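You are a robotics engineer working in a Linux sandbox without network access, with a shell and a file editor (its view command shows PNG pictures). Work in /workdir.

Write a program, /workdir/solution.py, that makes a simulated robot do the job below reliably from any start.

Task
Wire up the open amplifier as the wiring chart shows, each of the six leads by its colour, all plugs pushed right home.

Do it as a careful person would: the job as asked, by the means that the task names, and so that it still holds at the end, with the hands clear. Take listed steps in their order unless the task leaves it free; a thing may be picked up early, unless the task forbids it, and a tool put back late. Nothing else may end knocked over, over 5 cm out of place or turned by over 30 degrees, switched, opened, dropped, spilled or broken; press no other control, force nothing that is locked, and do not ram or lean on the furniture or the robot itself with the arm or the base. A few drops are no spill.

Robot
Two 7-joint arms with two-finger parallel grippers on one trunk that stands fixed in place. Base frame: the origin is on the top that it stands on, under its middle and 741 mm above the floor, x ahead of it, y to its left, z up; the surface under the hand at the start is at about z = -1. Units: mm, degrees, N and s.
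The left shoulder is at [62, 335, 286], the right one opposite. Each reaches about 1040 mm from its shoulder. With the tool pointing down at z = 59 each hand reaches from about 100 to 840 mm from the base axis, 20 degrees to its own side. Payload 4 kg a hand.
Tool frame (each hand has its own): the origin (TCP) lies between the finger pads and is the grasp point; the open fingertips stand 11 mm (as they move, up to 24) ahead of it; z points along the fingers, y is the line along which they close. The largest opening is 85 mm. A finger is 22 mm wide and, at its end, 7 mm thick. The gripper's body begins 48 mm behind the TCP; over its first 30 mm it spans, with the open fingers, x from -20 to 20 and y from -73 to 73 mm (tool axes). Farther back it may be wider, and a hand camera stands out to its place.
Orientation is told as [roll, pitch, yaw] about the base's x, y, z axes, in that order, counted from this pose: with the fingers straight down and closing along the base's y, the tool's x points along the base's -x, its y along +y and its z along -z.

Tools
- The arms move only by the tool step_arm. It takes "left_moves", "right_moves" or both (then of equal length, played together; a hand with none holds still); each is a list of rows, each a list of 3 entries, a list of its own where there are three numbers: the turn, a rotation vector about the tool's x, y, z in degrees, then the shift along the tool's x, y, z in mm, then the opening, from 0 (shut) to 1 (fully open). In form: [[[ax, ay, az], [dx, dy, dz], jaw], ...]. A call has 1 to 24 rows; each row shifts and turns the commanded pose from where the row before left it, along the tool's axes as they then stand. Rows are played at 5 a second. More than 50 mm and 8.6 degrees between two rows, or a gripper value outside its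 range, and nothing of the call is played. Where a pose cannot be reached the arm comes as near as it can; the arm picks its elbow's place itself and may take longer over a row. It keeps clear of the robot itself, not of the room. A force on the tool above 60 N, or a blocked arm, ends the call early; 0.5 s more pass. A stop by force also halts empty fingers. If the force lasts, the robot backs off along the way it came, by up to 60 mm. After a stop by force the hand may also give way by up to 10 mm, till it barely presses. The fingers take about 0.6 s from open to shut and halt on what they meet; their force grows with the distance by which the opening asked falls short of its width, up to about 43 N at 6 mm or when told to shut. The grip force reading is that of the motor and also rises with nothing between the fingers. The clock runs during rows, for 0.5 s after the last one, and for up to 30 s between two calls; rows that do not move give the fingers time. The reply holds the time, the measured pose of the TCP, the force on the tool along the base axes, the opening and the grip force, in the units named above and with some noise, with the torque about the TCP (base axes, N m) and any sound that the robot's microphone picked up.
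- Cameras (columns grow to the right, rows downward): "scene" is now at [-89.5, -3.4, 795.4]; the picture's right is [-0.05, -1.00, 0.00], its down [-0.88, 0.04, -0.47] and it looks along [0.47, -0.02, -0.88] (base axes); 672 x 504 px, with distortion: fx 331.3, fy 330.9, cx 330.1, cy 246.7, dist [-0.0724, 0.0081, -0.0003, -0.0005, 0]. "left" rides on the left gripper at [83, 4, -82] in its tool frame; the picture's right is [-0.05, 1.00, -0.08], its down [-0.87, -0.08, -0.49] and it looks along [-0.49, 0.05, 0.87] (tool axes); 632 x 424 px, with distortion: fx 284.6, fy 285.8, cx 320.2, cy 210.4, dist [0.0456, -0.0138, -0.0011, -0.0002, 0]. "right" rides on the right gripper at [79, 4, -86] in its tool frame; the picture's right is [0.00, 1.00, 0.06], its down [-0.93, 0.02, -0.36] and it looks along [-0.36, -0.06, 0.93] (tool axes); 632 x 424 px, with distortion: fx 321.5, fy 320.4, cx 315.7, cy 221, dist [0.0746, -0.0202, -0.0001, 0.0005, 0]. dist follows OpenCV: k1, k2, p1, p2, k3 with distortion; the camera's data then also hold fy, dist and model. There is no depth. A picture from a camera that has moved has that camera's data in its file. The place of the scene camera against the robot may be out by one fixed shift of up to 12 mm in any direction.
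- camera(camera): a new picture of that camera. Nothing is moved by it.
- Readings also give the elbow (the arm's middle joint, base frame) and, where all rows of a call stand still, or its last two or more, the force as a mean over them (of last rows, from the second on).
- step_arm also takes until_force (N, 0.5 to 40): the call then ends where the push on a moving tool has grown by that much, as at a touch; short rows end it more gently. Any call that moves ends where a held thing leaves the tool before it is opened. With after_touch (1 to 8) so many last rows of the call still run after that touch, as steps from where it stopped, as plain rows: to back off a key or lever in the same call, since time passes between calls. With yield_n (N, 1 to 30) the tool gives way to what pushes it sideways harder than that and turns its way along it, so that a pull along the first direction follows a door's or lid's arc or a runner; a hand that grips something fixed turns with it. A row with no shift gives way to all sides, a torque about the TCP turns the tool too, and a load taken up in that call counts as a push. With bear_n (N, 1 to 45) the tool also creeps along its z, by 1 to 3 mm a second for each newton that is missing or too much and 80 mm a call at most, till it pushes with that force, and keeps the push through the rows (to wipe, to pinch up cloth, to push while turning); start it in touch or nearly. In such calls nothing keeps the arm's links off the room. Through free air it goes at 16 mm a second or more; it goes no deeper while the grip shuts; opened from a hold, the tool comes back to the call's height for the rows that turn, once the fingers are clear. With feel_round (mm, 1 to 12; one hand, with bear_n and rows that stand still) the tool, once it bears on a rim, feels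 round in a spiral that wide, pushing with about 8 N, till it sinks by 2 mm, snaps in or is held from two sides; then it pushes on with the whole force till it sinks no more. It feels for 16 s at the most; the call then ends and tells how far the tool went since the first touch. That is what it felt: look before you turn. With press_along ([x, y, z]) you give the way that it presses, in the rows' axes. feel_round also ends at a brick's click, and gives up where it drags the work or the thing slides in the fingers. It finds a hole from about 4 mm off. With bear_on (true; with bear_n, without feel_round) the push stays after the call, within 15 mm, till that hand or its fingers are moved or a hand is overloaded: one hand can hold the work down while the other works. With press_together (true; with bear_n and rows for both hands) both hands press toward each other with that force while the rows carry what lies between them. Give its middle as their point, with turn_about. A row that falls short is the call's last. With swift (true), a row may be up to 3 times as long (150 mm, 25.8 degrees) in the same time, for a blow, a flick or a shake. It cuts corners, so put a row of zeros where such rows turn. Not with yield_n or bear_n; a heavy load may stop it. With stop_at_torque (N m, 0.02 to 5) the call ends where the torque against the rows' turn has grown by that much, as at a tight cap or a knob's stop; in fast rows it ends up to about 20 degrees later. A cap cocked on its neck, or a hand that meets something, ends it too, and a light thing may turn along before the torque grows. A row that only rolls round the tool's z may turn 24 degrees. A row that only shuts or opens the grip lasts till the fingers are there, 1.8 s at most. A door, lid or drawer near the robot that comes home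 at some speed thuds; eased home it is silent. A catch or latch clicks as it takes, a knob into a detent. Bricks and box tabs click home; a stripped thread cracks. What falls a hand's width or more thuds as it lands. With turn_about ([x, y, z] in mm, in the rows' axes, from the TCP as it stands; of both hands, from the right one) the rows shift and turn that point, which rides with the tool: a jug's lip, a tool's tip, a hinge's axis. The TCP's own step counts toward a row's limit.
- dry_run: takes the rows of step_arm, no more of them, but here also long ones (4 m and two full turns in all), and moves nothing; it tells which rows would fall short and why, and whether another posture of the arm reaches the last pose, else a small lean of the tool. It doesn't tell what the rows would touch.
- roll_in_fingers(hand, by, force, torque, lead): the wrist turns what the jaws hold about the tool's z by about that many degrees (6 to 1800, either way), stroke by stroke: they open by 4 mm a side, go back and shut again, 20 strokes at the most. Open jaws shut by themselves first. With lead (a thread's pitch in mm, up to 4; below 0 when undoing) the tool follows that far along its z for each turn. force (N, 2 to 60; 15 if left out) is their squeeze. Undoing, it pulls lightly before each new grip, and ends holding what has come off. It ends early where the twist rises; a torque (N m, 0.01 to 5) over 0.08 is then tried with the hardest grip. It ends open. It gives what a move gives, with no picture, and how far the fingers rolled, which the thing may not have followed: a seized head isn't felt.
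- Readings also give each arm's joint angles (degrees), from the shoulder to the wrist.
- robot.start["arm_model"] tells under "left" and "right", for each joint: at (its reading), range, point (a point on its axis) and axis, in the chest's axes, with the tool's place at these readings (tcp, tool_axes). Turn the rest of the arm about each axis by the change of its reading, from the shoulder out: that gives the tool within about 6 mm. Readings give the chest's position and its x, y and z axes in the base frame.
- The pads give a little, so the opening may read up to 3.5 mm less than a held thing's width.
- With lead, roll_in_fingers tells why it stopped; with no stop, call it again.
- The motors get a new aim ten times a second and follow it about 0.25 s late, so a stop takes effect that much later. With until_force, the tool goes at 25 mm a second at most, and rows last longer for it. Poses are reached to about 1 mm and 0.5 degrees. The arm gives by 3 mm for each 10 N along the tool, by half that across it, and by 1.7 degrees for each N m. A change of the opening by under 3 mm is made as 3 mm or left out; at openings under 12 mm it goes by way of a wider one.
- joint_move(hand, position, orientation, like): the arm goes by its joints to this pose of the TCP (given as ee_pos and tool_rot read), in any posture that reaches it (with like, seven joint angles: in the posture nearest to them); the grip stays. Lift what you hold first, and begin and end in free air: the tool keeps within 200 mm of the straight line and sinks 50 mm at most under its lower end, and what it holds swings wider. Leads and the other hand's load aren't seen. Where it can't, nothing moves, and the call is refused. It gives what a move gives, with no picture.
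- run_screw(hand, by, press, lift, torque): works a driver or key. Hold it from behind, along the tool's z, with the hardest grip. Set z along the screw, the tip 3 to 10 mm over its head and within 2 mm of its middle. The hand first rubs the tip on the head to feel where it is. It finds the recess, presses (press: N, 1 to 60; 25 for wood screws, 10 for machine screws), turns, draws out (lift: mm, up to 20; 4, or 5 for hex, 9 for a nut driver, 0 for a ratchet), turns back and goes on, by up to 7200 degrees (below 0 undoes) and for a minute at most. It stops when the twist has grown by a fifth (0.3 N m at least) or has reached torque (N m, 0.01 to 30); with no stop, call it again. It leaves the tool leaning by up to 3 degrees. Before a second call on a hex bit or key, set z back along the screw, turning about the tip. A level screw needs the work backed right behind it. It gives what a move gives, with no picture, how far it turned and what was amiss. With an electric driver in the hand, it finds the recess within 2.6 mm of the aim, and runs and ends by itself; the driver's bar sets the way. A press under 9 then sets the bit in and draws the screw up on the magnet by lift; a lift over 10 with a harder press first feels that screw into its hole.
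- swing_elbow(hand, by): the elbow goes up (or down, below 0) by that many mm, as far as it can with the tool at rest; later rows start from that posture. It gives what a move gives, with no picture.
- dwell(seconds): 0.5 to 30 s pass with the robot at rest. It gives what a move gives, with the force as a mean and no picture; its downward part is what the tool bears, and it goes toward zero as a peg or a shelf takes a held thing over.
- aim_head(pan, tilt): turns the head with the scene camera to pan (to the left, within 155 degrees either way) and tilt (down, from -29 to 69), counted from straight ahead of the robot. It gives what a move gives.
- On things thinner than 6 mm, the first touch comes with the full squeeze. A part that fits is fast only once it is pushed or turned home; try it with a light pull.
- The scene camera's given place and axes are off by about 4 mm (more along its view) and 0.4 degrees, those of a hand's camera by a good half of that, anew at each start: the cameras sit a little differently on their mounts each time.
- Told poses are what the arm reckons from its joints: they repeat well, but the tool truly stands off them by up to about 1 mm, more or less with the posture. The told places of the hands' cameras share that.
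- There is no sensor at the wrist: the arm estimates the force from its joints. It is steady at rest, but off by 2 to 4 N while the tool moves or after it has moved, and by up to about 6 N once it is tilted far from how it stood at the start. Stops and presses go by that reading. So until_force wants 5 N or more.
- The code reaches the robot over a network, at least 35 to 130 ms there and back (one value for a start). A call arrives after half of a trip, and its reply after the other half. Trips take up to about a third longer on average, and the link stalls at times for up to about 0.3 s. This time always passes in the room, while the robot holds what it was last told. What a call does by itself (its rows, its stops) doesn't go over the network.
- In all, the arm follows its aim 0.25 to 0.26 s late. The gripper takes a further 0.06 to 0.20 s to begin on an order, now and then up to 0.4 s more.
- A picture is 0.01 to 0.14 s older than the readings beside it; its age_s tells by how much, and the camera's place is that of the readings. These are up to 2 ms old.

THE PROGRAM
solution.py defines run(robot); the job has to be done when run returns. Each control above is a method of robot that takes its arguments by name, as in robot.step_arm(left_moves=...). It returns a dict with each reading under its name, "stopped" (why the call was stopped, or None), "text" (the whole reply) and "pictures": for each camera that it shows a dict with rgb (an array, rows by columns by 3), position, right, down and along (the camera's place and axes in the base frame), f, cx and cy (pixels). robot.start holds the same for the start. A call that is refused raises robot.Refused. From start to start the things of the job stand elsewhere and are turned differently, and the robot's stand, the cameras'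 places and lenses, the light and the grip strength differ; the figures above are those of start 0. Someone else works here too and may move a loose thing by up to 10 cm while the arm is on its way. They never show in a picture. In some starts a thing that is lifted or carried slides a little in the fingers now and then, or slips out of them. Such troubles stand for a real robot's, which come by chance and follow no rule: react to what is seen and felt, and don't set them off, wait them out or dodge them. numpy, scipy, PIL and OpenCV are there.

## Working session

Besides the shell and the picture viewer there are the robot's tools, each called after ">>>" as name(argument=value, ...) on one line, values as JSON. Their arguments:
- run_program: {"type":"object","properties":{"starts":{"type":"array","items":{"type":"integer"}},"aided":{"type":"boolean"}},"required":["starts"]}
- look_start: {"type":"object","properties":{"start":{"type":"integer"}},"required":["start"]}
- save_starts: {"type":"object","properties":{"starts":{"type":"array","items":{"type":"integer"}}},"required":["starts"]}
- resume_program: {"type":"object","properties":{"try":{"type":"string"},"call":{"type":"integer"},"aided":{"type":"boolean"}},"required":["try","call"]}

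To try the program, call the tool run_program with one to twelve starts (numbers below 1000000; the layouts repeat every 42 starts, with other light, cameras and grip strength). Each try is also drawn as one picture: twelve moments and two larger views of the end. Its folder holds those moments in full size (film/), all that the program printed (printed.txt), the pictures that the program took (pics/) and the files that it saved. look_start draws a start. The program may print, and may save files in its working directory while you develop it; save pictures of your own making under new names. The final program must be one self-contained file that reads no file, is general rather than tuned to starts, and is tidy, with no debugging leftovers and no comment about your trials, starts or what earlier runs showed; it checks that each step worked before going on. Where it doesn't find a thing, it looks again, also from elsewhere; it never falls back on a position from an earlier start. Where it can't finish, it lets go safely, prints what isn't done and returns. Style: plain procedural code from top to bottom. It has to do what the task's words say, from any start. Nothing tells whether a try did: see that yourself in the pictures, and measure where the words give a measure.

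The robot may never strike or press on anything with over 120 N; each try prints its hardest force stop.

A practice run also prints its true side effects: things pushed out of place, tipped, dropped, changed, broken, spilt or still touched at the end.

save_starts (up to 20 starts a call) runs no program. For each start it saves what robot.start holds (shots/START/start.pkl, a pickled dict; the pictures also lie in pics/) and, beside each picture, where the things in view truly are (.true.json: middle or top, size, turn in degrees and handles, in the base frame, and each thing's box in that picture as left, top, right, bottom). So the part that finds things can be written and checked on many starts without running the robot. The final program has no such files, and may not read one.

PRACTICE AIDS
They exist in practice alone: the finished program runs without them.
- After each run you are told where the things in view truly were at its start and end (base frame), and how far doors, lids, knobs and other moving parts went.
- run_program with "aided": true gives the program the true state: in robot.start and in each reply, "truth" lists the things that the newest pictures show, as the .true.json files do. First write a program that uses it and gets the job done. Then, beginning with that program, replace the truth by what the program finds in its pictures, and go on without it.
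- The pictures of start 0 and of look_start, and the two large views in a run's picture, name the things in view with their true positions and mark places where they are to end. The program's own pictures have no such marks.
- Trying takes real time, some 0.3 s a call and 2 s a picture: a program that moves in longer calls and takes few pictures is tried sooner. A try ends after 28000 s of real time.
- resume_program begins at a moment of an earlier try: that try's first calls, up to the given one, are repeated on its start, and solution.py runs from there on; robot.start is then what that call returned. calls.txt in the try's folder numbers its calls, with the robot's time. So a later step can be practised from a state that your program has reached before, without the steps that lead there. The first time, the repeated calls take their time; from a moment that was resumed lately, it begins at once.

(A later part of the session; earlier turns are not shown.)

```bash
cd /workdir && cp -r src src_v4 2>/dev/null; wc -l src/*.py && cat src/00_head.py src/10_arm.py src/20_move.py
```

```text
  120 src/00_head.py
  245 src/10_arm.py
  216 src/20_move.py
  430 src/30_see.py
  311 src/40_plan.py
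  517 src/50_job.py
 1839 total
"""Wire up the open amplifier as its wiring chart shows.

The hand cameras survey the amplifier, read the chart and find the leads.  A plug that lies on the bench is taken with
the hand leaning toward its cord, so that a quarter turn stands it upright over its socket; where that grip is out of
reach, the plug is first laid down in a better place.  A plug counts as home once its snap is heard and it bears firmly.
Lengths are in mm, joint angles and leans in degrees, other angles in radians.
"""
from types import SimpleNamespace

import cv2
import numpy as np
from scipy import ndimage
from scipy.optimize import least_squares, linear_sum_assignment
from scipy.spatial.transform import Rotation

HANDS = ("right", "left")
UP = np.array([0.0, 0.0, 1.0])
TOOL_DOWN = np.diag([-1.0, 1.0, -1.0])
FULL_GAP = 85.0
FINGERTIP = 23.5
PAD_HALF_WIDTH = 11.0
GRIP_DEPTH = 5.6

# The amplifier at its nominal size, from its middle: (toward its back, toward its left); heights are above the bench.
SOCKET_NAMES = ("PLAYER OUT", "TONE IN", "TONE OUT", "POWER IN", "POWER DC", "POWER A", "POWER B",
                "MAINS AC", "SUPPLY AC", "SUPPLY DC", "SPEAKERS A", "SPEAKERS B")
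SOCKETS = np.array([(-60, 120), (-60, 56), (-60, 10), (-72, -46), (-28, -46), (-60, -88), (-60, -130),
                    (28, 85), (28, 25), (28, -25), (28, -83), (28, -127)], float)
JACK_SOCKETS = (0, 1, 2, 3)
SOCKET_HEIGHT = 44.0
CASE_HALF = np.array([105.0, 160.0])
BOARDS = (((-95, -5, 90, 150), (50, 70, 135)), ((-95, -5, -15, 80), (35, 110, 60)),
          ((-95, -5, -150, -25), (140, 35, 35)), ((5, 95, 60, 150), (80, 80, 85)),
          ((5, 95, -50, 50), (130, 95, 35)), ((5, 95, -150, -60), (40, 42, 50)))
CASE_PARTS = (((-105, 105, -160, 160), 36), ((-117, -105, -140, -50), 27), ((37, 93, 84, 142), 65),
              ((63, 79, 31, 47), 51), ((63, 79, -47, -31), 51))
# The chart draws the amplifier to scale; this is its sheet in the same measure.
CHART_SHEET = (-110, 135, -175, 175)

# A plug at its nominal size.  Its place is the middle of the face that the pin stands on, its axis points along the pin.
PLUG_RADIUS = 6.4
PLUG_BODY = 25.0
PLUG_SLEEVE = 7.5
CORD_RADIUS = 1.5
CORD_LENGTH = 212.0
HANG_LENGTH = 240.0
# The loop of a lead that is plugged in may stand or flop this far from the line between its plugs.
LOOP_RADIUS = 84.0

# All that the program knows of the robot and the bench.
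W = SimpleNamespace()


# ---------------------------------------------------------------- geometry

def unit(v):
    v = np.asarray(v, float)
    return v / np.maximum(np.linalg.norm(v, axis=-1, keepdims=True), 1e-9)


def norm(v):
    return np.linalg.norm(v, axis=-1)


def turn(axis, angle):
    """Rotation matrices about one axis by an array of angles."""
    k = np.cross(np.eye(3), axis)
    angle = np.asarray(angle, float)[..., None, None]
    return np.eye(3) + np.sin(angle) * k + (1 - np.cos(angle)) * (k @ k)


def rotvec(R):
    return Rotation.from_matrix(R).as_rotvec()


def heading(angle):
    return np.stack([np.cos(angle), np.sin(angle), np.zeros(np.shape(angle))], -1)


def at_height(xy, z):
    xy = np.asarray(xy, float)[..., :2]
    return np.concatenate([xy, np.broadcast_to(z, xy.shape[:-1])[..., None]], -1)


def grid(*axes):
    return np.stack(np.meshgrid(*axes, indexing="ij"), -1).astype(float)


def in_box(xy, box, margin=0.0):
    return ((xy[..., 0] > box[0] - margin) & (xy[..., 0] < box[1] + margin)
            & (xy[..., 1] > box[2] - margin) & (xy[..., 1] < box[3] + margin))


def segment_distance(points, a, b):
    a, b = np.asarray(a, float), np.asarray(b, float)
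    t = np.clip((points - a) @ (b - a) / max((b - a) @ (b - a), 1e-9), 0, 1)
    return norm(points - a - t[..., None] * (b - a))


def disc(radius):
    size = 2 * int(round(radius)) + 1
    return cv2.getStructuringElement(cv2.MORPH_ELLIPSE, (size, size))


def from_amp(xy, height):
    """Base-frame points of nominal places on the amplifier."""
    return W.scale * at_height(xy, height) @ turn(UP, W.amp_yaw).T + at_height(W.amp_middle, W.bench)


def to_amp(points):
    return (np.asarray(points)[..., :2] - W.amp_middle) @ turn(UP, W.amp_yaw)[:2, :2] / W.scale


def socket_top(socket):
    return from_amp(SOCKETS[socket], SOCKET_HEIGHT)


def off_case(points):
    """How far points lie outside the amplifier's outline."""
    return W.scale * norm(np.maximum(np.abs(to_amp(points)) - CASE_HALF, 0))


# ---------------------------------------------------------------- the arms' kinematics

def arm_model(start, hand):
    told = start["arm_model"][hand]
    arm = SimpleNamespace(at=np.array(told["at"]), axes=unit(told["axis"]), tool=np.array(told["tool_axes"]).T,
                          points=np.vstack([told["point"], told["tcp"]]) + start["chest position"])
    arm.low, arm.high = np.array(told["range"]).T + [[7, 7, 7, 16, 7, 6, 7], [-7, -7, -7, -4, -7, -6, -7]]
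    arm.signs = np.array([np.sign(arm.axes[i] @ (arm.points[i + 1] - arm.points[i])) for i in (0, 2, 4, 6)])
    upright, _, arm.upright_tool = forward(arm, np.zeros(7))
    arm.shoulder = np.array([upright[0, 0], upright[0, 1], upright[1, 2]])
    arm.lengths = np.diff(upright[1::2, 2])
    return arm


def forward(arm, q):
    """Points on the seven joints and the TCP, the joints' axes and the tool's axes, for an array of postures."""
    q = np.asarray(q, float)
    R = np.broadcast_to(np.eye(3), q.shape[:-1] + (3, 3))
    points, axes = [np.broadcast_to(arm.points[0], q.shape[:-1] + (3,))], []
    for i in range(7):
        axes.append(R @ arm.axes[i])
        R = R @ turn(arm.axes[i], np.radians(q[..., i] - arm.at[i]))
        points.append(points[-1] + R @ (arm.points[i + 1] - arm.points[i]))
    return np.stack(points, -2), np.stack(axes, -2), R @ arm.tool


def inverse(arm, p, R, swing):
    """Postures for an array of poses, with the elbow swung by that angle from its highest place."""
    upper, fore, hand = arm.lengths
    wrist = p - hand * R[..., 2] - arm.shoulder
    reach = np.clip(norm(wrist), 120, upper + fore - 0.1)[..., None]
    out = unit(wrist)
    high = unit(UP - out * out[..., 2:])
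    side = high * np.cos(swing) + np.cross(out, high) * np.sin(swing)
    along = (upper ** 2 + reach ** 2 - fore ** 2) / (2 * reach)
    elbow = along * out + np.sqrt(upper ** 2 - along ** 2) * side
    frame, q = np.eye(3), []
    for link in (elbow / upper, (reach * out - elbow) / fore, R[..., 2]):
        local = np.einsum("...ji,...j->...i", frame, link)
        q += [np.arctan2(local[..., 1], local[..., 0]), np.arccos(np.clip(local[..., 2], -1, 1))]
        frame = frame @ turn(UP, q[-2]) @ turn([0.0, 1.0, 0.0], q[-1])
    rest = np.swapaxes(frame, -1, -2) @ R @ arm.upright_tool.T
    q = np.degrees(np.stack(q + [np.arctan2(rest[..., 1, 0], rest[..., 0, 0])], -1))
    q[..., ::2] *= arm.signs
    return q


def other(hand):
    return HANDS[1 - HANDS.index(hand)]


def joints(hand):
    return np.array(W.reading[hand + "_joint angles"])


def measured_pose(hand):
    R = Rotation.from_euler("xyz", W.reading[hand + "_tool_rot"], degrees=True).as_matrix() @ TOOL_DOWN
    return np.array(W.reading[hand + "_ee_pos"]), R


def rest_posture(hand):
    """Folded up beside the work."""
    return np.array([-12, -8, 0, 76, 0, 106, 120] if hand == "right" else [-35, -8, 0, 76, 0, 106, -120], float)


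# ---------------------------------------------------------------- clearances

CELL = 2.0
MAP_CORNER = np.array([-300.0, -800.0])
MAP_XY = grid(np.arange(560), np.arange(950)) * CELL + MAP_CORNER
MAST = (((0, 0, 0), (0, 0, 50), 50), ((-80, 0, 100), (45, 0, 100), 36), ((0, 0, 100), (-140, 0, 800), 30),
        ((-130, 0, 800), (-110, 0, 820), 80))
ROBOT_PARTS = (((-135, 79, -27, 27), 115), ((-150, 15, -27, 27), 800), ((-10, 118, 262, 398), 25),
               ((-10, 118, -398, -262), 25))


def cells(points):
    index = np.rint((np.asarray(points)[..., :2] - MAP_CORNER) / CELL).astype(int)
    return np.clip(index[..., 0], 0, MAP_XY.shape[0] - 1), np.clip(index[..., 1], 0, MAP_XY.shape[1] - 1)


def update_heights():
    """Maps of how high things stand above the bench: as they are, and widened for the hand and for the arm."""
    height = np.where(W.clutter, 40, 0).astype(np.float32)
    for foot, top in (((0, 0), 115), (W.arm["left"].shoulder[:2], 340), (W.arm["right"].shoulder[:2], 340)):
        height[norm(MAP_XY - foot) < 55] = top
    for box, top in ROBOT_PARTS:
        height = np.maximum(height, top * in_box(MAP_XY, box), dtype=np.float32)
    local = to_amp(MAP_XY)
    near = in_box(local, CASE_PARTS[0][0], 60)
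    local, tops, loops = local[near], height[near], np.zeros(near.sum())
    for box, top in CASE_PARTS:
        tops[in_box(local, box)] = top * W.scale
    for socket, place in enumerate(SOCKETS):
        tops[np.abs(local - place).max(-1) < 9.5] = SOCKET_HEIGHT * W.scale
        if socket in W.seated:
            tops[norm(local - place) < 7] = (SOCKET_HEIGHT + PLUG_BODY) * W.scale
            tops[norm(local - place) < 4] = (SOCKET_HEIGHT + PLUG_BODY + PLUG_SLEEVE + 2) * W.scale
    for colour in set(W.seated.values()):
        ends = [SOCKETS[socket] for socket in W.seated if W.seated[socket] == colour]
        away = segment_distance(local, ends[0], ends[-1]) / LOOP_RADIUS
        dome = SOCKET_HEIGHT + PLUG_BODY + PLUG_SLEEVE + LOOP_RADIUS * np.sqrt(np.maximum(1 - away ** 2, 0))
        loops = np.maximum(loops, W.scale * dome * (away < 0.2 + 0.3 * len(ends)))
    height[near] = tops
    behind, beside = np.moveaxis((MAP_XY - W.chart.foot) @ turn(UP, W.chart.yaw)[:2, :2], -1, 0)
    half_width = CHART_SHEET[3] * W.chart.scale + 4
    stands = (behind > -4) & ((np.abs(beside) < half_width) | (beside < -half_width - 200))
    height[stands] = np.minimum(10 + (behind[stands] + 4) / np.tan(W.chart.lean), 275)
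    height[behind > 190] = 2000
    W.heights = [cv2.dilate(height, disc(reach / CELL)) for reach in (2, 8, 46)]
    W.loops = np.zeros_like(height)
    W.loops[near] = loops


def box_points(x, y, z, spacing):
    """Points on the faces of a box that is given by its three ranges."""
    axes = [np.linspace(a, b, max(2, int(np.ceil(abs(b - a) / spacing)) + 1)) for a, b in (x, y, z)]
    inner = np.zeros([len(a) for a in axes], bool)
    inner[1:-1, 1:-1, 1:-1] = True
    return grid(*axes)[~inner]


def hand_points(hand, gap):
    """Points on the two fingertips and on the rest of the hand, in the tool's frame."""
    half = gap / 2
    tip = np.vstack([box_points((-11, 11), (half, half + 7), (18, FINGERTIP), 6),
                     box_points((-11, 11), (half, half + 12), (-11, 14), 8)])
    links = np.vstack([box_points((-16, 16), (half + 3, half + 24), (-34, -16), 16),
                       box_points((-19, 19), (7, 54 + half / 2), (-78, -50), 16)])
    x, y, z = W.camera_mount[hand]
    ring = grid(np.radians(np.arange(0, 360, 24)), (-98, -116, -134, -152, -175, -200)).reshape(-1, 2)
    body = [links, links * [1, -1, 1], 39 * heading(ring[:, 0]) + ring[:, 1:] * UP,
            box_points((-56, -40), (-16, 16), (-120, -77), 16), box_points((56, 72), (-46, 46), (-165, -128), 16),
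            box_points((x - 10, x + 14), (y - 20, y + 20), (z - 22, z + 5), 14)]
    return np.vstack([tip, tip * [1, -1, 1]]), np.vstack(body)


def hand_clearance(hand, p, R, gap):
    """For an array of poses: the free height under the fingertips (the bare bench aside), under the rest of the hand,
    and over the loops of the leads that are plugged in."""
    tips, body = (p[:, None] + points @ np.swapaxes(R, 1, 2) - W.bench * UP for points in hand_points(hand, gap))
    under = W.heights[0][cells(tips)]
    whole = np.concatenate([tips[:, ::8], body], 1)
    return ((tips[..., 2] - np.where(under > 0, under, -100)).min(1), (body[..., 2] - W.heights[1][cells(body)]).min(1),
            (whole[..., 2] - W.loops[cells(whole)]).min(1))


def depth_in_loops(hand, p, R):
    """For an array of poses: how deep the hand is, on the mean, among the loops that it could catch on."""
    body = p[:, None] + hand_points(hand, 2 * PLUG_RADIUS)[1] @ np.swapaxes(R, 1, 2) - W.bench * UP
    return np.maximum(W.loops[cells(body)] - body[..., 2], 0).mean(1)


def arm_balls(points):
    """Middles and radii of balls along the arm, from the upper arm to the fingers."""
    links = ((1, 3, 0.5, 50), (1, 3, 0.75, 50), (1, 3, 1.0, 55), (3, 5, 0.25, 48), (3, 5, 0.5, 45), (3, 5, 0.75, 45),
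             (5, 7, 0.0, 52), (5, 7, 0.2, 44), (5, 7, 0.38, 42), (5, 7, 0.55, 58), (5, 7, 0.78, 56), (5, 7, 1.0, 24))
    balls = np.stack([points[..., a, :] * (1 - t) + points[..., b, :] * t for a, b, t, _ in links], -2)
    return balls, np.array([link[3] for link in links])


def robot_gaps(hand, points, other_posture):
    """How far each ball of the arm is from the mast, from the other arm and from the arm's own base."""
    balls, radii = arm_balls(points)
    far = forward(W.arm[other(hand)], other_posture)[0]
    rods = MAST + ((far[0] * [1, 1, 0], far[1], 70), (far[1], far[3], 70), (far[3], far[5], 50), (far[5], far[7], 75))
    gaps = np.min([segment_distance(balls, a, b) - radius for a, b, radius in rods], 0)
    shoulder = W.arm[hand].shoulder
    gaps[..., 5:] = np.minimum(gaps[..., 5:], segment_distance(balls[..., 5:, :], shoulder * [1, 1, 0], shoulder) - 55)
    return gaps - radii


def arm_clearance(hand, q, other_posture):
    """The least distance of the arm from the robot and from the room, for an array of postures."""
    points = forward(W.arm[hand], q)[0]
    balls, radii = arm_balls(points)
    above = (balls[..., 2] - W.bench - W.heights[2][cells(balls)] - 0.6 * radii)[..., :9]
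    beside = balls[..., 1] - min(W.arm["right"].shoulder[1] - 110, W.amp_middle[1] - 650)
    return np.min([gaps.min(-1) for gaps in (robot_gaps(hand, points, other_posture), above, beside)], 0)


def postures(hand, p, R):
    """The best posture for each pose and its cost, which is infinite where there is no clear one."""
    arm = W.arm[hand]
    best, least = np.zeros((len(p), 7)), np.full(len(p), np.inf)
    for swing in (0.0, 0.35, -0.35, 0.7, -0.7):
        todo = np.flatnonzero(least > 2 * abs(swing) + 0.3)
        q = inverse(arm, p[todo], R[todo], swing)
        room = np.minimum(q - arm.low, arm.high - q).min(-1)
        todo, q, room = todo[room > 0], q[room > 0], room[room > 0]
        clear = arm_clearance(hand, q, rest_posture(other(hand)))
        cost = (2 * abs(swing) + 2 * np.maximum(1 - room / 12, 0) + 2 * np.maximum(1 - clear / 40, 0)
                + 2 * np.maximum(1 - q[:, 5] / 20, 0) + np.where(clear > 8, 0, np.inf))
        better = cost < least[todo]
        best[todo[better]], least[todo[better]] = q[better], cost[better]
    return best, least


def stand_off(p, R):
    """Where the hand comes from, and goes back to, when it works at a pose."""
    return p - 40 * R[..., 2] + 30 * UP


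def rate_poses(hand, p, R, gap):
    """Postures and costs of poses at the work: the arm reaches them from their stand-offs, and the hand is clear."""
    q, cost = postures(hand, p, R)
    for ok in np.array_split(np.flatnonzero(np.isfinite(cost)), 1 + len(p) // 2000):
        tips, body, _ = hand_clearance(hand, p[ok], R[ok], gap)
        cost[ok] += np.where((tips > 0) & (body > 3), 2 * np.maximum(1 - body / 18, 0), np.inf)
        ok = ok[np.isfinite(cost[ok])]
        back = stand_off(p[ok], R[ok])
        back_q, back_cost = postures(hand, back, R[ok])
        clear = (np.abs(back_q - q[ok]).max(-1) < 100) & (np.minimum(*hand_clearance(hand, back, R[ok], gap)[:2]) > 0)
        cost[ok] += np.where(clear, 0.3 * back_cost + 1.3 * np.sqrt(depth_in_loops(hand, p[ok], R[ok])), np.inf)
    return q, cost


def grip_pose(point, axis, side, lean, flip=1.0):
    """Tool poses that pinch a rod at a point with the corners of the pads.

    The hand stands on the given side of the rod and leans back from square by the given angle, away from where the
    axis points.  With flip = 1 its camera is on the side that the axis points to.
    """
    lean = np.radians(np.asarray(lean, float))[..., None]
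    z = np.sin(lean) * axis - np.cos(lean) * side
    across = np.cos(lean) * axis + np.sin(lean) * side
    x = np.asarray(flip)[..., None] * across
    slant = np.maximum(np.abs(lean), 1e-3)
    chord_middle = (np.minimum(GRIP_DEPTH / np.tan(slant), 2 * PAD_HALF_WIDTH) - GRIP_DEPTH * np.tan(slant)) / 2
    way = np.where(lean < 0, -1, 1)
    corner = point - way * chord_middle * axis - GRIP_DEPTH * side
    return corner + way * PAD_HALF_WIDTH * across - FINGERTIP * z, np.stack([x, np.cross(z, x), z], -1)


def tip_height(p, R):
    return p[..., 2] + FINGERTIP * R[..., 2, 2] - PAD_HALF_WIDTH * np.abs(R[..., 2, 0]) - W.bench


def pick_pose(point, axis, lean, flip=1.0):
    """Tool poses that pinch a lead from above, as deeply as the bench allows."""
    side = unit(UP - axis * axis[..., 2:])
    p, R = grip_pose(point, axis, side, lean, flip)
    return p + np.maximum(0.8 - tip_height(p, R), 0)[..., None] * side / side[..., 2:], R


# ---------------------------------------------------------------- moving

# A greater force than this on a hand in the air means that a cord has caught.
SNAG_FORCE = 9.0


def order(control, **arguments):
    """One call to the robot.  Keeps its readings and sounds, and tells whether it ran through."""
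    W.reading = control(**arguments)
    W.sounds += " " + str(W.reading.get("heard", ""))
    return not W.reading["stopped"]


def heard(sound):
    """Whether this sound has come since it was last asked for."""
    came, W.sounds = sound in W.sounds, W.sounds.replace(sound, "")
    return came


def rows_along(hand, poses, stride, most_turn=8.3):
    rows = []
    p, R = measured_pose(hand)
    for next_p, next_R in poses:
        spin = rotvec(R.T @ next_R)
        count = max(1, int(np.ceil(max(norm(next_p - p) / stride, np.degrees(norm(spin)) / most_turn))))
        for i in range(count):
            axes = R @ Rotation.from_rotvec(spin * i / count).as_matrix()
            rows.append([np.degrees(spin / count).tolist(), ((next_p - p) @ axes / count).tolist(),
                         W.gap[hand] / FULL_GAP])
        p, R = next_p, next_R
    return rows


def in_reach(hand, poses):
    try:
        return "fall short" not in W.robot.dry_run(**{hand + "_moves": rows_along(hand, poses, 1000, 180)})["text"]
    except W.robot.Refused:
        return False


def force_on(hand):
    return np.array(W.reading[hand + "_contact_force"])


def miss(hand, pose):
    """How far the hand is from a pose, a degree counting as two millimetres."""
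    p, R = measured_pose(hand)
    return norm(pose[0] - p) + 2 * np.degrees(norm(rotvec(R.T @ pose[1])))


def follow(hand, poses, stride=40.0, **stops):
    rows = rows_along(hand, poses, stride)
    return (all(order(W.robot.step_arm, **{hand + "_moves": rows[i:i + 24]}, **stops) for i in range(0, len(rows), 24))
            and ("out of reach" not in W.reading["text"] or miss(hand, poses[-1]) < 8))


def feel_along(hand, poses):
    """Follows a close run of poses, unless a force stops it twice in one place.  Gives the number of poses passed."""
    passed, stops = 0, []
    while not follow(hand, poses[passed:], until_force=SNAG_FORCE + 2 * len(stops)):
        passed = min(1 + int(np.argmin([miss(hand, pose) for pose in poses])), len(poses) - 1)
        if not W.reading["stopped"] or len(stops) > 2 or any(miss(hand, stop) < 20 for stop in stops):
            return passed
        stops.append(measured_pose(hand))
    return len(poses)


def shift(hand, by, stride=20.0, **stops):
    p, R = measured_pose(hand)
    return follow(hand, [(p + by, R)], stride, **stops)


def come_down(hand, p, R, rises):
    """Comes down over a pose in short steps, each of which takes out the error that the last one left."""
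    return all(follow(hand, [(p + rise * UP, R)], 15.0) for rise in rises)


def set_gap(hand, gap):
    W.gap[hand] = gap
    order(W.robot.step_arm, **{hand + "_moves": [[[0, 0, 0], [0, 0, 0], gap / FULL_GAP]]})
    return W.reading[hand + "_finger_gap"]


def free_room(hand, q):
    """For an array of postures: the clearance of the arm, the free height under the hand and that over the loops."""
    points, _, R = forward(W.arm[hand], q)
    tips, body, loops = hand_clearance(hand, points[:, -1], R, max(W.gap[hand], 13))
    return np.stack([arm_clearance(hand, q, joints(other(hand))),
                     np.min([tips, body, tip_height(points[:, -1], R)], 0), loops], 1)


def joint_path(hand, goal):
    """A clear run of postures from the present one to the goal, found by growing a random tree from each; or None."""
    arm, ends = W.arm[hand], np.array([joints(hand), goal])
    room_at_ends = free_room(hand, ends) - 3

    def clear_part(a, b):
        path = np.linspace(a, b, 2 + int(np.abs(b - a).max() / 4))
        away = np.maximum(np.abs(path[:, None] - ends).max(-1, keepdims=True) - 15, 0)
        clear = (free_room(hand, path) > np.minimum((6, 30, 5), (room_at_ends + 0.5 * away).min(1))).all(1)
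        return path[np.argmin(np.r_[clear[1:], False])]

    def grow(tree, target):
        branch = min(tree, key=lambda branch: norm((branch[-1] - target) * (3, 3, 2, 2, 1, 1, 0.5)))
        tree.append(branch + [clear_part(branch[-1], target)])
        return tree[-1][-1]

    trees = [[ends[0]]], [[ends[1]]]
    for attempt in range(500):
        target = ends[0] + W.random.random() * (goal - ends[0]) + W.random.normal(size=7) * min(2 * attempt, 45)
        tip = grow(trees[attempt % 2], np.clip(target, arm.low, arm.high) if attempt else goal)
        if np.allclose(grow(trees[1 - attempt % 2], tip), tip):
            ahead, path = trees[0][-1][1:] + trees[1][-1][-2::-1], [ends[0]]
            while ahead:
                far = max(i for i, q in enumerate(ahead) if not i or np.allclose(clear_part(path[-1], q), q))
                path, ahead = path + [ahead[far]], ahead[far + 1:]
            return path
    return None


def swing_to(hand, start, q, goal=None):
    """Moves by the joints, in legs that are so short that the tool stays near a straight line."""
    points, _, R = forward(W.arm[hand], np.linspace(start, q, 12))
    track = points[:, -1]
    if segment_distance(track, track[0], track[-1]).max() > 130 or track[:, 2].min() < track[[0, -1], 2].min() - 30:
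        return swing_to(hand, start, (start + q) / 2) and swing_to(hand, (start + q) / 2, q, goal)
    poses = list(zip(track, R))[1:-1] + [goal or (track[-1], R[-1])]
    angles = Rotation.from_matrix(poses[-1][1] @ TOOL_DOWN).as_euler("xyz", degrees=True)
    try:
        return order(W.robot.joint_move, hand=hand, position=poses[-1][0].tolist(), orientation=angles.tolist(),
                     like=q.tolist())
    except W.robot.Refused:
        return in_reach(hand, poses) and follow(hand, poses)


def travel(hand, q, goal=None):
    """Brings an empty hand to a posture, or to a pose in about that posture."""
    path = joint_path(hand, q)
    return path is not None and all(swing_to(hand, a, b, goal if b is path[-1] else None)
                                    for a, b in zip(path, path[1:]))


def go_to(hand, p, R):
    """Brings an empty hand to a pose, with the other arm out of the way."""
    q, cost = postures(hand, p[None], R[None])
    return bool(np.isfinite(cost[0])) and rest(other(hand)) and travel(hand, q[0], (p, R))


def rest(hand):
    return np.abs(joints(hand) - rest_posture(hand)).max() < 12 or travel(hand, rest_posture(hand))


def carry_path(hand, held, stations, goal_q, bulge):
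    """Postures and poses that take a held point through stations, each a place and a share of the turn to goal_q.

    The place is kept to, the turn only as far as the joints allow.
    """
    arm, start = W.arm[hand], joints(hand)
    q, path, poses = start, [], []
    for (a, done), (b, due) in zip(stations, stations[1:]):
        count = int(np.ceil(max(norm(b - a) / 30, (due - done) * np.abs(goal_q - start).max() / 6, 1)))
        for t in np.linspace(0, 1, count + 1)[1:]:
            place, share = a + t * (b - a), done + t * (due - done)
            wanted = forward(arm, start + share * (goal_q - start) + np.sin(np.pi * share) * bulge)[2]
            for _ in range(3):
                points, axes, R = forward(arm, q)
                tip = points[-1] + R @ held
                slopes = np.hstack([np.cross(axes, tip - points[:-1]), 60 * axes]).T
                miss = np.r_[place - tip, 60 * rotvec(wanted @ R.T)]
                for _ in range(2):
                    next_q = q + np.degrees(slopes.T @ np.linalg.solve(slopes @ slopes.T + 40 * np.eye(6), miss))
                    slopes = slopes * ((next_q > arm.low - 2) & (next_q < arm.high + 2))
                q = np.clip(next_q, arm.low - 2, arm.high + 2)
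            path.append(q)
            poses.append((place - R @ held, R))
    return np.array(path), poses


def plan_carry(hand, held, stations, goal_q, goal_R):
    """Poses that bring a held point through stations and the tool to goal_R, or None where the arm can't do it."""
    for attempt in range(6):
        path, poses = carry_path(hand, held, stations, goal_q, W.random.normal(size=7) * min(10 * attempt, 22))
        room = free_room(hand, path)[:, :2]
        if norm(rotvec(poses[-1][1].T @ goal_R)) < 0.1 and (room > np.minimum(room[[0, -1]].min(0) - 3, 5)).all():
            poses[-1] = (stations[-1][0] - goal_R @ held, goal_R)
            if in_reach(hand, poses[::-(1 + len(poses) // 23)][::-1]):
                return poses
    return None


def ways_out(hand, p, R):
    """Places clear of the work to which the hand can go straight from a pose, those right behind it first."""
    ends = []
    for way in unit(grid((0.1, 0.7, 2.0), (0, 0.6, -0.6)).reshape(-1, 2) @ [UP, R[:, 1]] - R[:, 2]):
        line = p + np.arange(20, 241, 20)[:, None] * way
        turned = np.tile(R, (len(line), 1, 1))
        q, cost = postures(hand, line, turned)
        tips, body, loops = hand_clearance(hand, line, turned, W.gap[hand])
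        open_way = np.isfinite(cost) & (np.abs(q - joints(hand)).max(1) < 100) & (np.minimum(tips, body) > 0)
        out = np.logical_and.accumulate(open_way) & (loops > 0) & (tip_height(line, turned) > 90)
        ends += [line[out.argmax()]] if out.any() else []
    return ends


def withdraw(hand):
    """Takes an open hand back from the work.  Where a cord catches on it, it goes in again and tries another way."""
    p, R = measured_pose(hand)
    clear_of_plug = p - 25 * R[:, 2] + 4 * UP
    feel_along(hand, [(clear_of_plug, R)])
    for end in ways_out(hand, clear_of_plug, R) + [stand_off(p, R) + rise * UP for rise in (120, 80, 40, 0)]:
        if in_reach(hand, [(end, R)]):
            if feel_along(hand, [(end, R)]):
                return
            follow(hand, [(clear_of_plug, R)], 16.0)
```

```bash
cd /workdir && cat src/40_plan.py
```

```text
# ---------------------------------------------------------------- choosing grips and places

LEANS = np.array([35.0, 40.0, 45.0, 50.0, 55.0, 65.0, 75.0])
SIDES = np.radians(np.arange(0, 360, 10))
WAYS = np.radians(np.arange(0, 360, 12))
LANDING_DISTANCES = (180.0, 210.0, 240.0)
# The first plug of a lead comes in this high over the sockets: low enough to leave the other one trailing far out.
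TOW_HEIGHT = 42.0
# Nearer to the robot than this, the mast and the arms' bases leave a hand little room.
ROOMY_FROM = 160.0
# How far behind its face a plug is held: to be plugged in, to be moved, and by its cord.
GRIP_BACK, BODY_BACK, CORD_BACK = 19.3, 12.5, 39.0


def opening(back=GRIP_BACK, play=4.5):
    return 2 * ((CORD_RADIUS if back == CORD_BACK else PLUG_RADIUS) * W.scale + play)


def grip_point(plug, back):
    """Where a plug is pinched.  Its cord sags below its axis."""
    return plug.face - back * W.scale * plug.axis - 2.5 * UP * (back == CORD_BACK)


def on_bench(xy):
    return at_height(xy, resting_height(0.0))


def open_sockets(colour):
    return [socket for socket in W.wiring[colour] if socket not in W.seated]


def anchor_of(colour):
    """The socket that a half-done lead hangs on, or None."""
    return next((socket for socket in W.wiring[colour] if socket in W.seated), None)


def loose_plugs(colour):
    anchor = anchor_of(colour)
    plugs = [plug for plug in W.plugs if plug.colour == colour
             and (anchor is None or norm(plug.face - socket_top(anchor)) < CORD_LENGTH + 60)]
    return sorted(plugs, key=lambda plug: -plug.score)[:len(open_sockets(colour))]


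def crowding(hand, plug, p, R, gap):
    """The cost of the other plugs and cords that lie where the fingers come down."""
    tips = np.vstack([hand_points(hand, gap)[0], box_points((-11, 11), (-gap / 2, gap / 2), (14, FINGERTIP), 3)])
    tips = p[:, None] + tips @ np.swapaxes(R, 1, 2)
    low = tips[..., 2] < W.bench + 13
    ground = W.ground[cells(tips)]
    cost = 20 * (low & (ground > 0) & (ground != ground_code(plug.colour))).sum(1) / np.maximum(low.sum(1), 1)
    for near in (near for colour in TINTS for near in loose_plugs(colour) if near is not plug):
        ends = (near.face - np.array([[3], [PLUG_BODY - 1]]) * W.scale * near.axis)[:, :2]
        room = np.where(low, segment_distance(tips[..., :2], *ends), np.inf).min(1)
        cost += np.where(room > 4.5, np.maximum(8.5 - room, 0), np.inf)
    return cost


def rate_picks(hand, plug, back, leans, flips):
    """For ways to take hold of a plug: their postures, costs and the openings to come down with."""
    point = grip_point(plug, back)
    p, R = pick_pose(point, plug.axis, leans, flips)
    q, cost = rate_poses(hand, p, R, opening())
    cost += 12 * max(1.68 - plug.score, 0)
    wide, narrow = crowding(hand, plug, p, R, opening()), crowding(hand, plug, p, R, opening(back, 2.5)) + 1
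    tried = sum(3.0 * (np.abs(leans - lean) < 8) + 2 for who, where, lean in W.tried_grips
                if who == hand and norm(where - point) < 6)
    return q, cost + np.minimum(wide, narrow) + tried, np.where(wide <= narrow, opening(), opening(back, 2.5))


def seated_pose(top, side, lean):
    return grip_pose(top + GRIP_BACK * W.scale * UP, -UP, side, lean)


def rate_insertions(hand, socket):
    """Postures and costs, by lean and side, of holding a plug in a socket."""
    leans, sides = grid(LEANS, SIDES).reshape(-1, 2).T
    q, cost = rate_poses(hand, *seated_pose(socket_top(socket), heading(sides), leans), opening())
    cost += np.maximum(leans - 55, 0) / 6
    cost += sum(2.0 * (heading(sides) @ side > 0.9) for who, where, side in W.tried_sides if (who, where) == (hand, socket))
    return q.reshape(len(LEANS), -1, 7), cost.reshape(len(LEANS), -1)


def likely_lies(xy, yaws, tethered):
    """Middles and axes of plugs on the bench.  A cord that climbs over the case's wall holds its plug aslant."""
    tilt = tethered * np.clip((105 - off_case(xy)) / 150, 0, 0.45)
    return at_height(xy, resting_height(tilt)), np.cos(tilt)[:, None] * heading(yaws) - np.sin(tilt)[:, None] * UP


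def rate_lies(middles, axes, onward):
    """The cost of taking a plug from each of some places on the bench, given what follows for each hand and lean."""
    points = middles - (GRIP_BACK - BODY_BACK) * W.scale * axes
    least = np.full(len(points), np.inf)
    for hand in HANDS:
        for k in np.argsort(onward[hand]):
            todo = np.flatnonzero(least > onward[hand][k] + 0.3)
            if len(todo):
                cost = rate_poses(hand, *pick_pose(points[todo], axes[todo], LEANS[k]), opening())[1]
                least[todo] = np.minimum(least[todo], cost + onward[hand][k])
    return least


def ground_cost(colour, points):
    """How badly patches of points (the last axis but one) are taken up by other things."""
    ground = W.ground[cells(points)]
    blocked = ((W.heights[1][cells(points)] > 0) | (ground == FOREIGN)) & (off_case(points) > 14)
    return (15 * blocked + 30 * ((ground > 0) & (ground != ground_code(colour))) + (ground == UNSEEN)).mean(-1)


def rate_landings(colour, first, second):
    """The best places, counted from the first socket, to set down the lead's other plug, and their costs.
    From there its cord draws it in."""
    top = socket_top(first)
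    ways, spans, twists = grid(WAYS, (140, 160, 180), (-0.3, 0.3)).reshape(-1, 3).T
    W.seated[first] = colour
    update_heights()
    middles, axes = likely_lies(top + W.scale * spans[:, None] * heading(ways + twists / 2), ways + twists, True)
    lies = rate_lies(middles, axes, {hand: rate_insertions(hand, second)[1].min(1) for hand in HANDS})
    del W.seated[first]
    update_heights()

    def strip(start, end, half_width):
        return plug_points(top, heading(WAYS), grid(np.arange(start, end, 3),
                                                    np.arange(-half_width, half_width + 1, 3)).reshape(-1, 2))

    cost = ((np.minimum(lies, 12) + np.maximum(75 - off_case(middles), 0) / 12).reshape(len(WAYS), -1).mean(1)
            + ground_cost(colour, strip(110, 220, 36)) + 8 * (W.loops[cells(strip(10, 130, 9))] > 148 * W.scale).mean(1)
            + 10 * (W.heights[0][cells(strip(10, 200, 6))] > 68 * W.scale).any(1)
            + sum(3.0 * (heading(WAYS) @ unit(way) > 0.9) for where, way in W.tried_landings if where == first))
    cost = np.concatenate([cost + ground_cost(colour, strip(170, far + 35, 45)) * (far - 135) / 140 + (240 - far) / 50
                           for far in LANDING_DISTANCES])
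    best = np.argsort(cost)[:24]
    return W.scale * np.vstack([far * heading(WAYS) for far in LANDING_DISTANCES])[best], cost[best]


def rate_tows(hand, p, R, landings):
    """The cost of the hand's way in from each landing to each pose at a socket."""
    cost = np.zeros((len(p), len(landings)))
    for share, rise in ((1.0, 240), (0.85, TOW_HEIGHT), (0.55, TOW_HEIGHT), (0.25, TOW_HEIGHT)):
        i, j = np.nonzero(np.isfinite(cost))
        on_way = p[i] + share * landings[j] + rise * UP
        tips, body, _ = hand_clearance(hand, on_way, R[i], opening(play=0))
        cost[i, j] += (0.3 * postures(hand, on_way, R[i])[1] + 0.4 * np.sqrt(depth_in_loops(hand, on_way, R[i]))
                       + np.where(np.minimum(tips, body) > 5, 0, np.inf))
    return cost


def deliveries(colour):
    """For each hand and lean, the ways to put a plug of this lead into a socket."""
    sockets, anchor = open_sockets(colour), anchor_of(colour)
    found = {hand: [[] for _ in LEANS] for hand in HANDS}
    for socket in sockets:
        landings, landing_cost = rate_landings(colour, socket, sum(sockets) - socket) if anchor is None else ([None], 0)
        for hand in HANDS:
            q, cost = rate_insertions(hand, socket)
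            k, j = np.nonzero(np.isfinite(cost))
            sides = heading(SIDES[j])
            p, R = seated_pose(socket_top(socket), sides, LEANS[k])
            if anchor is None:
                extra = landing_cost + rate_tows(hand, p, R, landings) + 2.5 * np.maximum(sides @ unit(landings).T + 0.3, 0)
            else:
                extra = 3 * np.maximum(sides @ unit(socket_top(anchor) - socket_top(socket)), 0)[:, None]
            for i in np.flatnonzero(np.isfinite(extra.min(1))):
                found[hand][k[i]].append(SimpleNamespace(cost=cost[k[i], j[i]] + extra[i].min(), socket=socket,
                                                         side=sides[i], lean=LEANS[k[i]], q=q[k[i], j[i]], R=R[i],
                                                         landing=landings[extra[i].argmin()]))
    return found


def ranked(options, q):
    """The cost of the best delivery from a posture, and those that come close to it, the cheapest first.
    A plug whose lead is already plugged in should be turned little."""
    costs = [option.cost + np.abs(option.q - q).max() / (80 if option.landing is None else 160) for option in options]
    return min(costs), [options[i] for i in np.argsort(costs) if costs[i] < min(costs) + 4]


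def cheapest(plans):
    return min((plan for plan in plans if plan and np.isfinite(plan.cost)), key=lambda plan: plan.cost, default=None)


def best_pick(colour, options):
    """The cheapest grip with which a plug of this lead goes straight into a socket, or None."""
    picks = []
    for plug in loose_plugs(colour):
        for hand in HANDS:
            q, cost, gap = rate_picks(hand, plug, GRIP_BACK, LEANS, 1.0)
            for k in np.flatnonzero(np.isfinite(cost)):
                if options[hand][k]:
                    least, onward = ranked(options[hand][k], q[k])
                    picks.append(SimpleNamespace(kind="pick", cost=cost[k] + least, hand=hand, plug=plug, back=GRIP_BACK,
                                                 lean=LEANS[k], flip=1.0, gap=gap[k], onward=onward))
    return cheapest(picks)


def best_pull(colour):
    """The cheapest grip with which the one seated plug of a lead is pulled out and delivered anew, or None."""
    socket, pulls = anchor_of(colour), []
    del W.seated[socket]
    update_heights()
    options = deliveries(colour)
    for hand in HANDS:
        q, cost = rate_insertions(hand, socket)
        for k, j in enumerate(cost.argmin(1)):
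            if np.isfinite(cost[k, j]) and options[hand][k]:
                least, onward = ranked(options[hand][k], q[k, j])
                pulls.append(SimpleNamespace(kind="pull", cost=14 + cost[k, j] + least, hand=hand, socket=socket,
                                             side=heading(SIDES[j]), lean=LEANS[k], onward=onward))
    W.seated[socket] = colour
    update_heights()
    return cheapest(pulls)


def rate_new_lies(plug, options):
    """Places and axes near a plug to which it may be moved, with the cost of going on from there."""
    anchor = anchor_of(plug.colour)
    yaws = np.radians(np.arange(0, 360, 20))
    xy = grid(np.arange(-275, 276, 25), np.arange(-275, 276, 25)).reshape(-1, 2)
    xy = plug.face[:2] + xy[norm(xy) <= 275]
    lane = np.linspace(middle_of(plug)[:2], xy, 40, axis=1)
    xy = xy[(W.heights[0][cells(lane[:, 6:])] < 30).all(1) & (W.ground[cells(xy)] >= BARE) & (off_case(xy) > 35)]
    middles, axes = likely_lies(np.repeat(xy, len(yaws), 0), np.tile(yaws, len(xy)), anchor is not None)
    cost = norm(middles - plug.face) / 150 + np.maximum(ROOMY_FROM - middles[:, 0], 0) / 25
    cost += ground_cost(plug.colour, plug_points(middles, axes, grid(range(-44, 32, 4), range(-24, 25, 4)).reshape(-1, 2)))
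    for near in (near for near in loose_plugs(plug.colour) if near is not plug):
        cost += np.maximum(70 - norm(middles - middle_of(near)), 0) / 8
    if anchor is not None:
        span = (middles - 20 * axes - socket_top(anchor)) * [1, 1, 0]
        bend = 1 - (unit(span) * unit(axes * [1, 1, 0])).sum(1)
        cost += np.where(27 + np.hypot(norm(span), 80) + 25 * bend < CORD_LENGTH * W.scale, bend, np.inf)
    onward = {hand: np.array([min((option.cost for option in by_lean), default=np.inf) for by_lean in options[hand]])
              for hand in HANDS}
    ok = cost < 8
    lies = np.full(len(middles), np.inf)
    lies[ok] = rate_lies(middles[ok], axes[ok], onward)
    capped = np.minimum(lies, lies.min(initial=99) + 8).reshape(-1, len(yaws))
    return middles, axes, cost + 0.5 * lies + 0.25 * (np.roll(capped, 1, 1) + np.roll(capped, -1, 1)).ravel()


def best_move(colour, options):
    """The cheapest way to lay a plug of this lead where it can be taken for its socket, or None."""
    moves = []
    leans, flips = grid((-45, -25, 0, 25, 45), (1, -1)).reshape(-1, 2).T
    for plug in loose_plugs(colour):
        middles, axes, onward = rate_new_lies(plug, options)
        best = [i for i in np.argsort(onward)[:150] if np.isfinite(onward[i])]
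        for hand, back in ((hand, back) for hand in HANDS for back in (BODY_BACK, CORD_BACK) if best):
            q, cost, gap = rate_picks(hand, plug, back, leans, flips)
            for k in np.flatnonzero(np.isfinite(cost)):
                p, R = pick_pose(middles[best] - (back - BODY_BACK) * W.scale * axes[best], axes[best], leans[k], flips[k])
                end_q, total = rate_poses(hand, p, R, opening())
                total += cost[k] + onward[best] + np.abs(end_q - q[k]).max(1) / 90 + 3 * (back == CORD_BACK)
                targets = [(p[i], R[i], end_q[i]) for i in np.argsort(total)[:5] if np.isfinite(total[i])]
                if targets:
                    moves.append(SimpleNamespace(kind="move", cost=4.5 + total.min(), hand=hand, plug=plug, back=back,
                                                 lean=leans[k], flip=flips[k], gap=gap[k], onward=targets))
    return cheapest(moves)


def cord_stretches(colour):
    """Middles and directions of the places where a lead's cord has been seen to run alone and fairly straight."""
    pieces, _ = ndimage.label((W.ground == ground_code(colour)) & (W.heights[1] == 0), np.ones((3, 3)))
    cord = MAP_XY[(np.bincount(pieces.ravel()) > 60)[pieces] & (pieces > 0)]
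    stretches = []
    for point in cord:
        near = cord[norm(cord - point) < 14]
        spread, ways = np.linalg.eigh(np.cov(near.T))
        if spread[0] < 4 and spread[1] > 45 and all(norm(point - done[0]) > 10 for done in stretches):
            stretches.append((near.mean(0), ways[:, 1]))
    middles, ways = np.reshape(stretches, (-1, 2, 2)).transpose(1, 0, 2)
    return at_height(middles, W.bench + CORD_RADIUS), at_height(ways, 0.0)


def best_drag(colour, onward):
    """The cheapest way to take a loose lead by its cord and draw it out into the open, or None."""
    drags = []
    leans, flips = grid((-45, -25, 0, 25, 45), (1, -1)).reshape(-1, 2).T
    ways, spans = grid(WAYS, (130, 180, 230, 280)).reshape(-1, 2).T
    pulls = spans[:, None] * heading(ways)
    for point, axis in zip(*cord_stretches(colour)):
        ends = point + pulls
        trail = plug_points(ends, heading(ways), grid(range(-130, 20, 5), range(-25, 26, 5)).reshape(-1, 2))
        lane = plug_points(np.linspace(point, ends, 50, axis=1)[:, 5:], heading(ways)[:, None], grid([0], (-12, 0, 12))[0])
        room = (spans / 150 + ground_cost(colour, trail) + ground_cost(colour, lane).mean(1)
                + np.maximum(ROOMY_FROM + 20 - trail[..., 0], 0).mean(1) / 12 + np.maximum(70 - off_case(trail), 0).mean(1) / 6
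                + np.where((W.heights[0][cells(lane)] > 0).any((1, 2)) | (W.ground[cells(ends)] < BARE), np.inf, 0))
        best = np.argsort(room)[:12]
        extra = (min([norm(middle_of(plug) - point) for plug in loose_plugs(colour)] + [100]) / 50
                 + sum(3.0 for _, where, _ in W.tried_grips if norm(where - point) < 12))
        for hand in HANDS:
            p, R = pick_pose(point, axis, leans, flips)
            q, cost = rate_poses(hand, p, R, opening())
            cost += crowding(hand, SimpleNamespace(colour=colour), p, R, opening()) + np.abs(leans) / 20 + extra
            for k in (k for k in np.argsort(cost)[:2] if np.isfinite(cost[k])):
                end_q, total = rate_poses(hand, p[k] + pulls[best] + 10 * UP, np.tile(R[k], (len(best), 1, 1)), opening())
                total += cost[k] + room[best] + np.where(np.abs(end_q - q[k]).max(1) < 110, 0, np.inf)
                drags.append(SimpleNamespace(kind="drag", cost=9 + onward + total.min(), hand=hand, point=point, p=p[k],
                                             R=R[k], pull=pulls[best[total.argmin()]]))
    return cheapest(drags)


def best_step(colour):
    """The cheapest thing to do next with a lead, or None; and by how much it is dearer than the delivery alone."""
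    options = deliveries(colour)
    least = min((option.cost for hand in HANDS for by_lean in options[hand] for option in by_lean), default=0)
    step = best_pick(colour, options)
    if step is None or step.cost > least + 6.5:
        step = cheapest([step, best_move(colour, options)])
    if step is None or step.cost > least + 13:
        step = cheapest([step, best_drag(colour, least) if anchor_of(colour) is None else best_pull(colour)])
    return step, step.cost - least if step else np.inf
```

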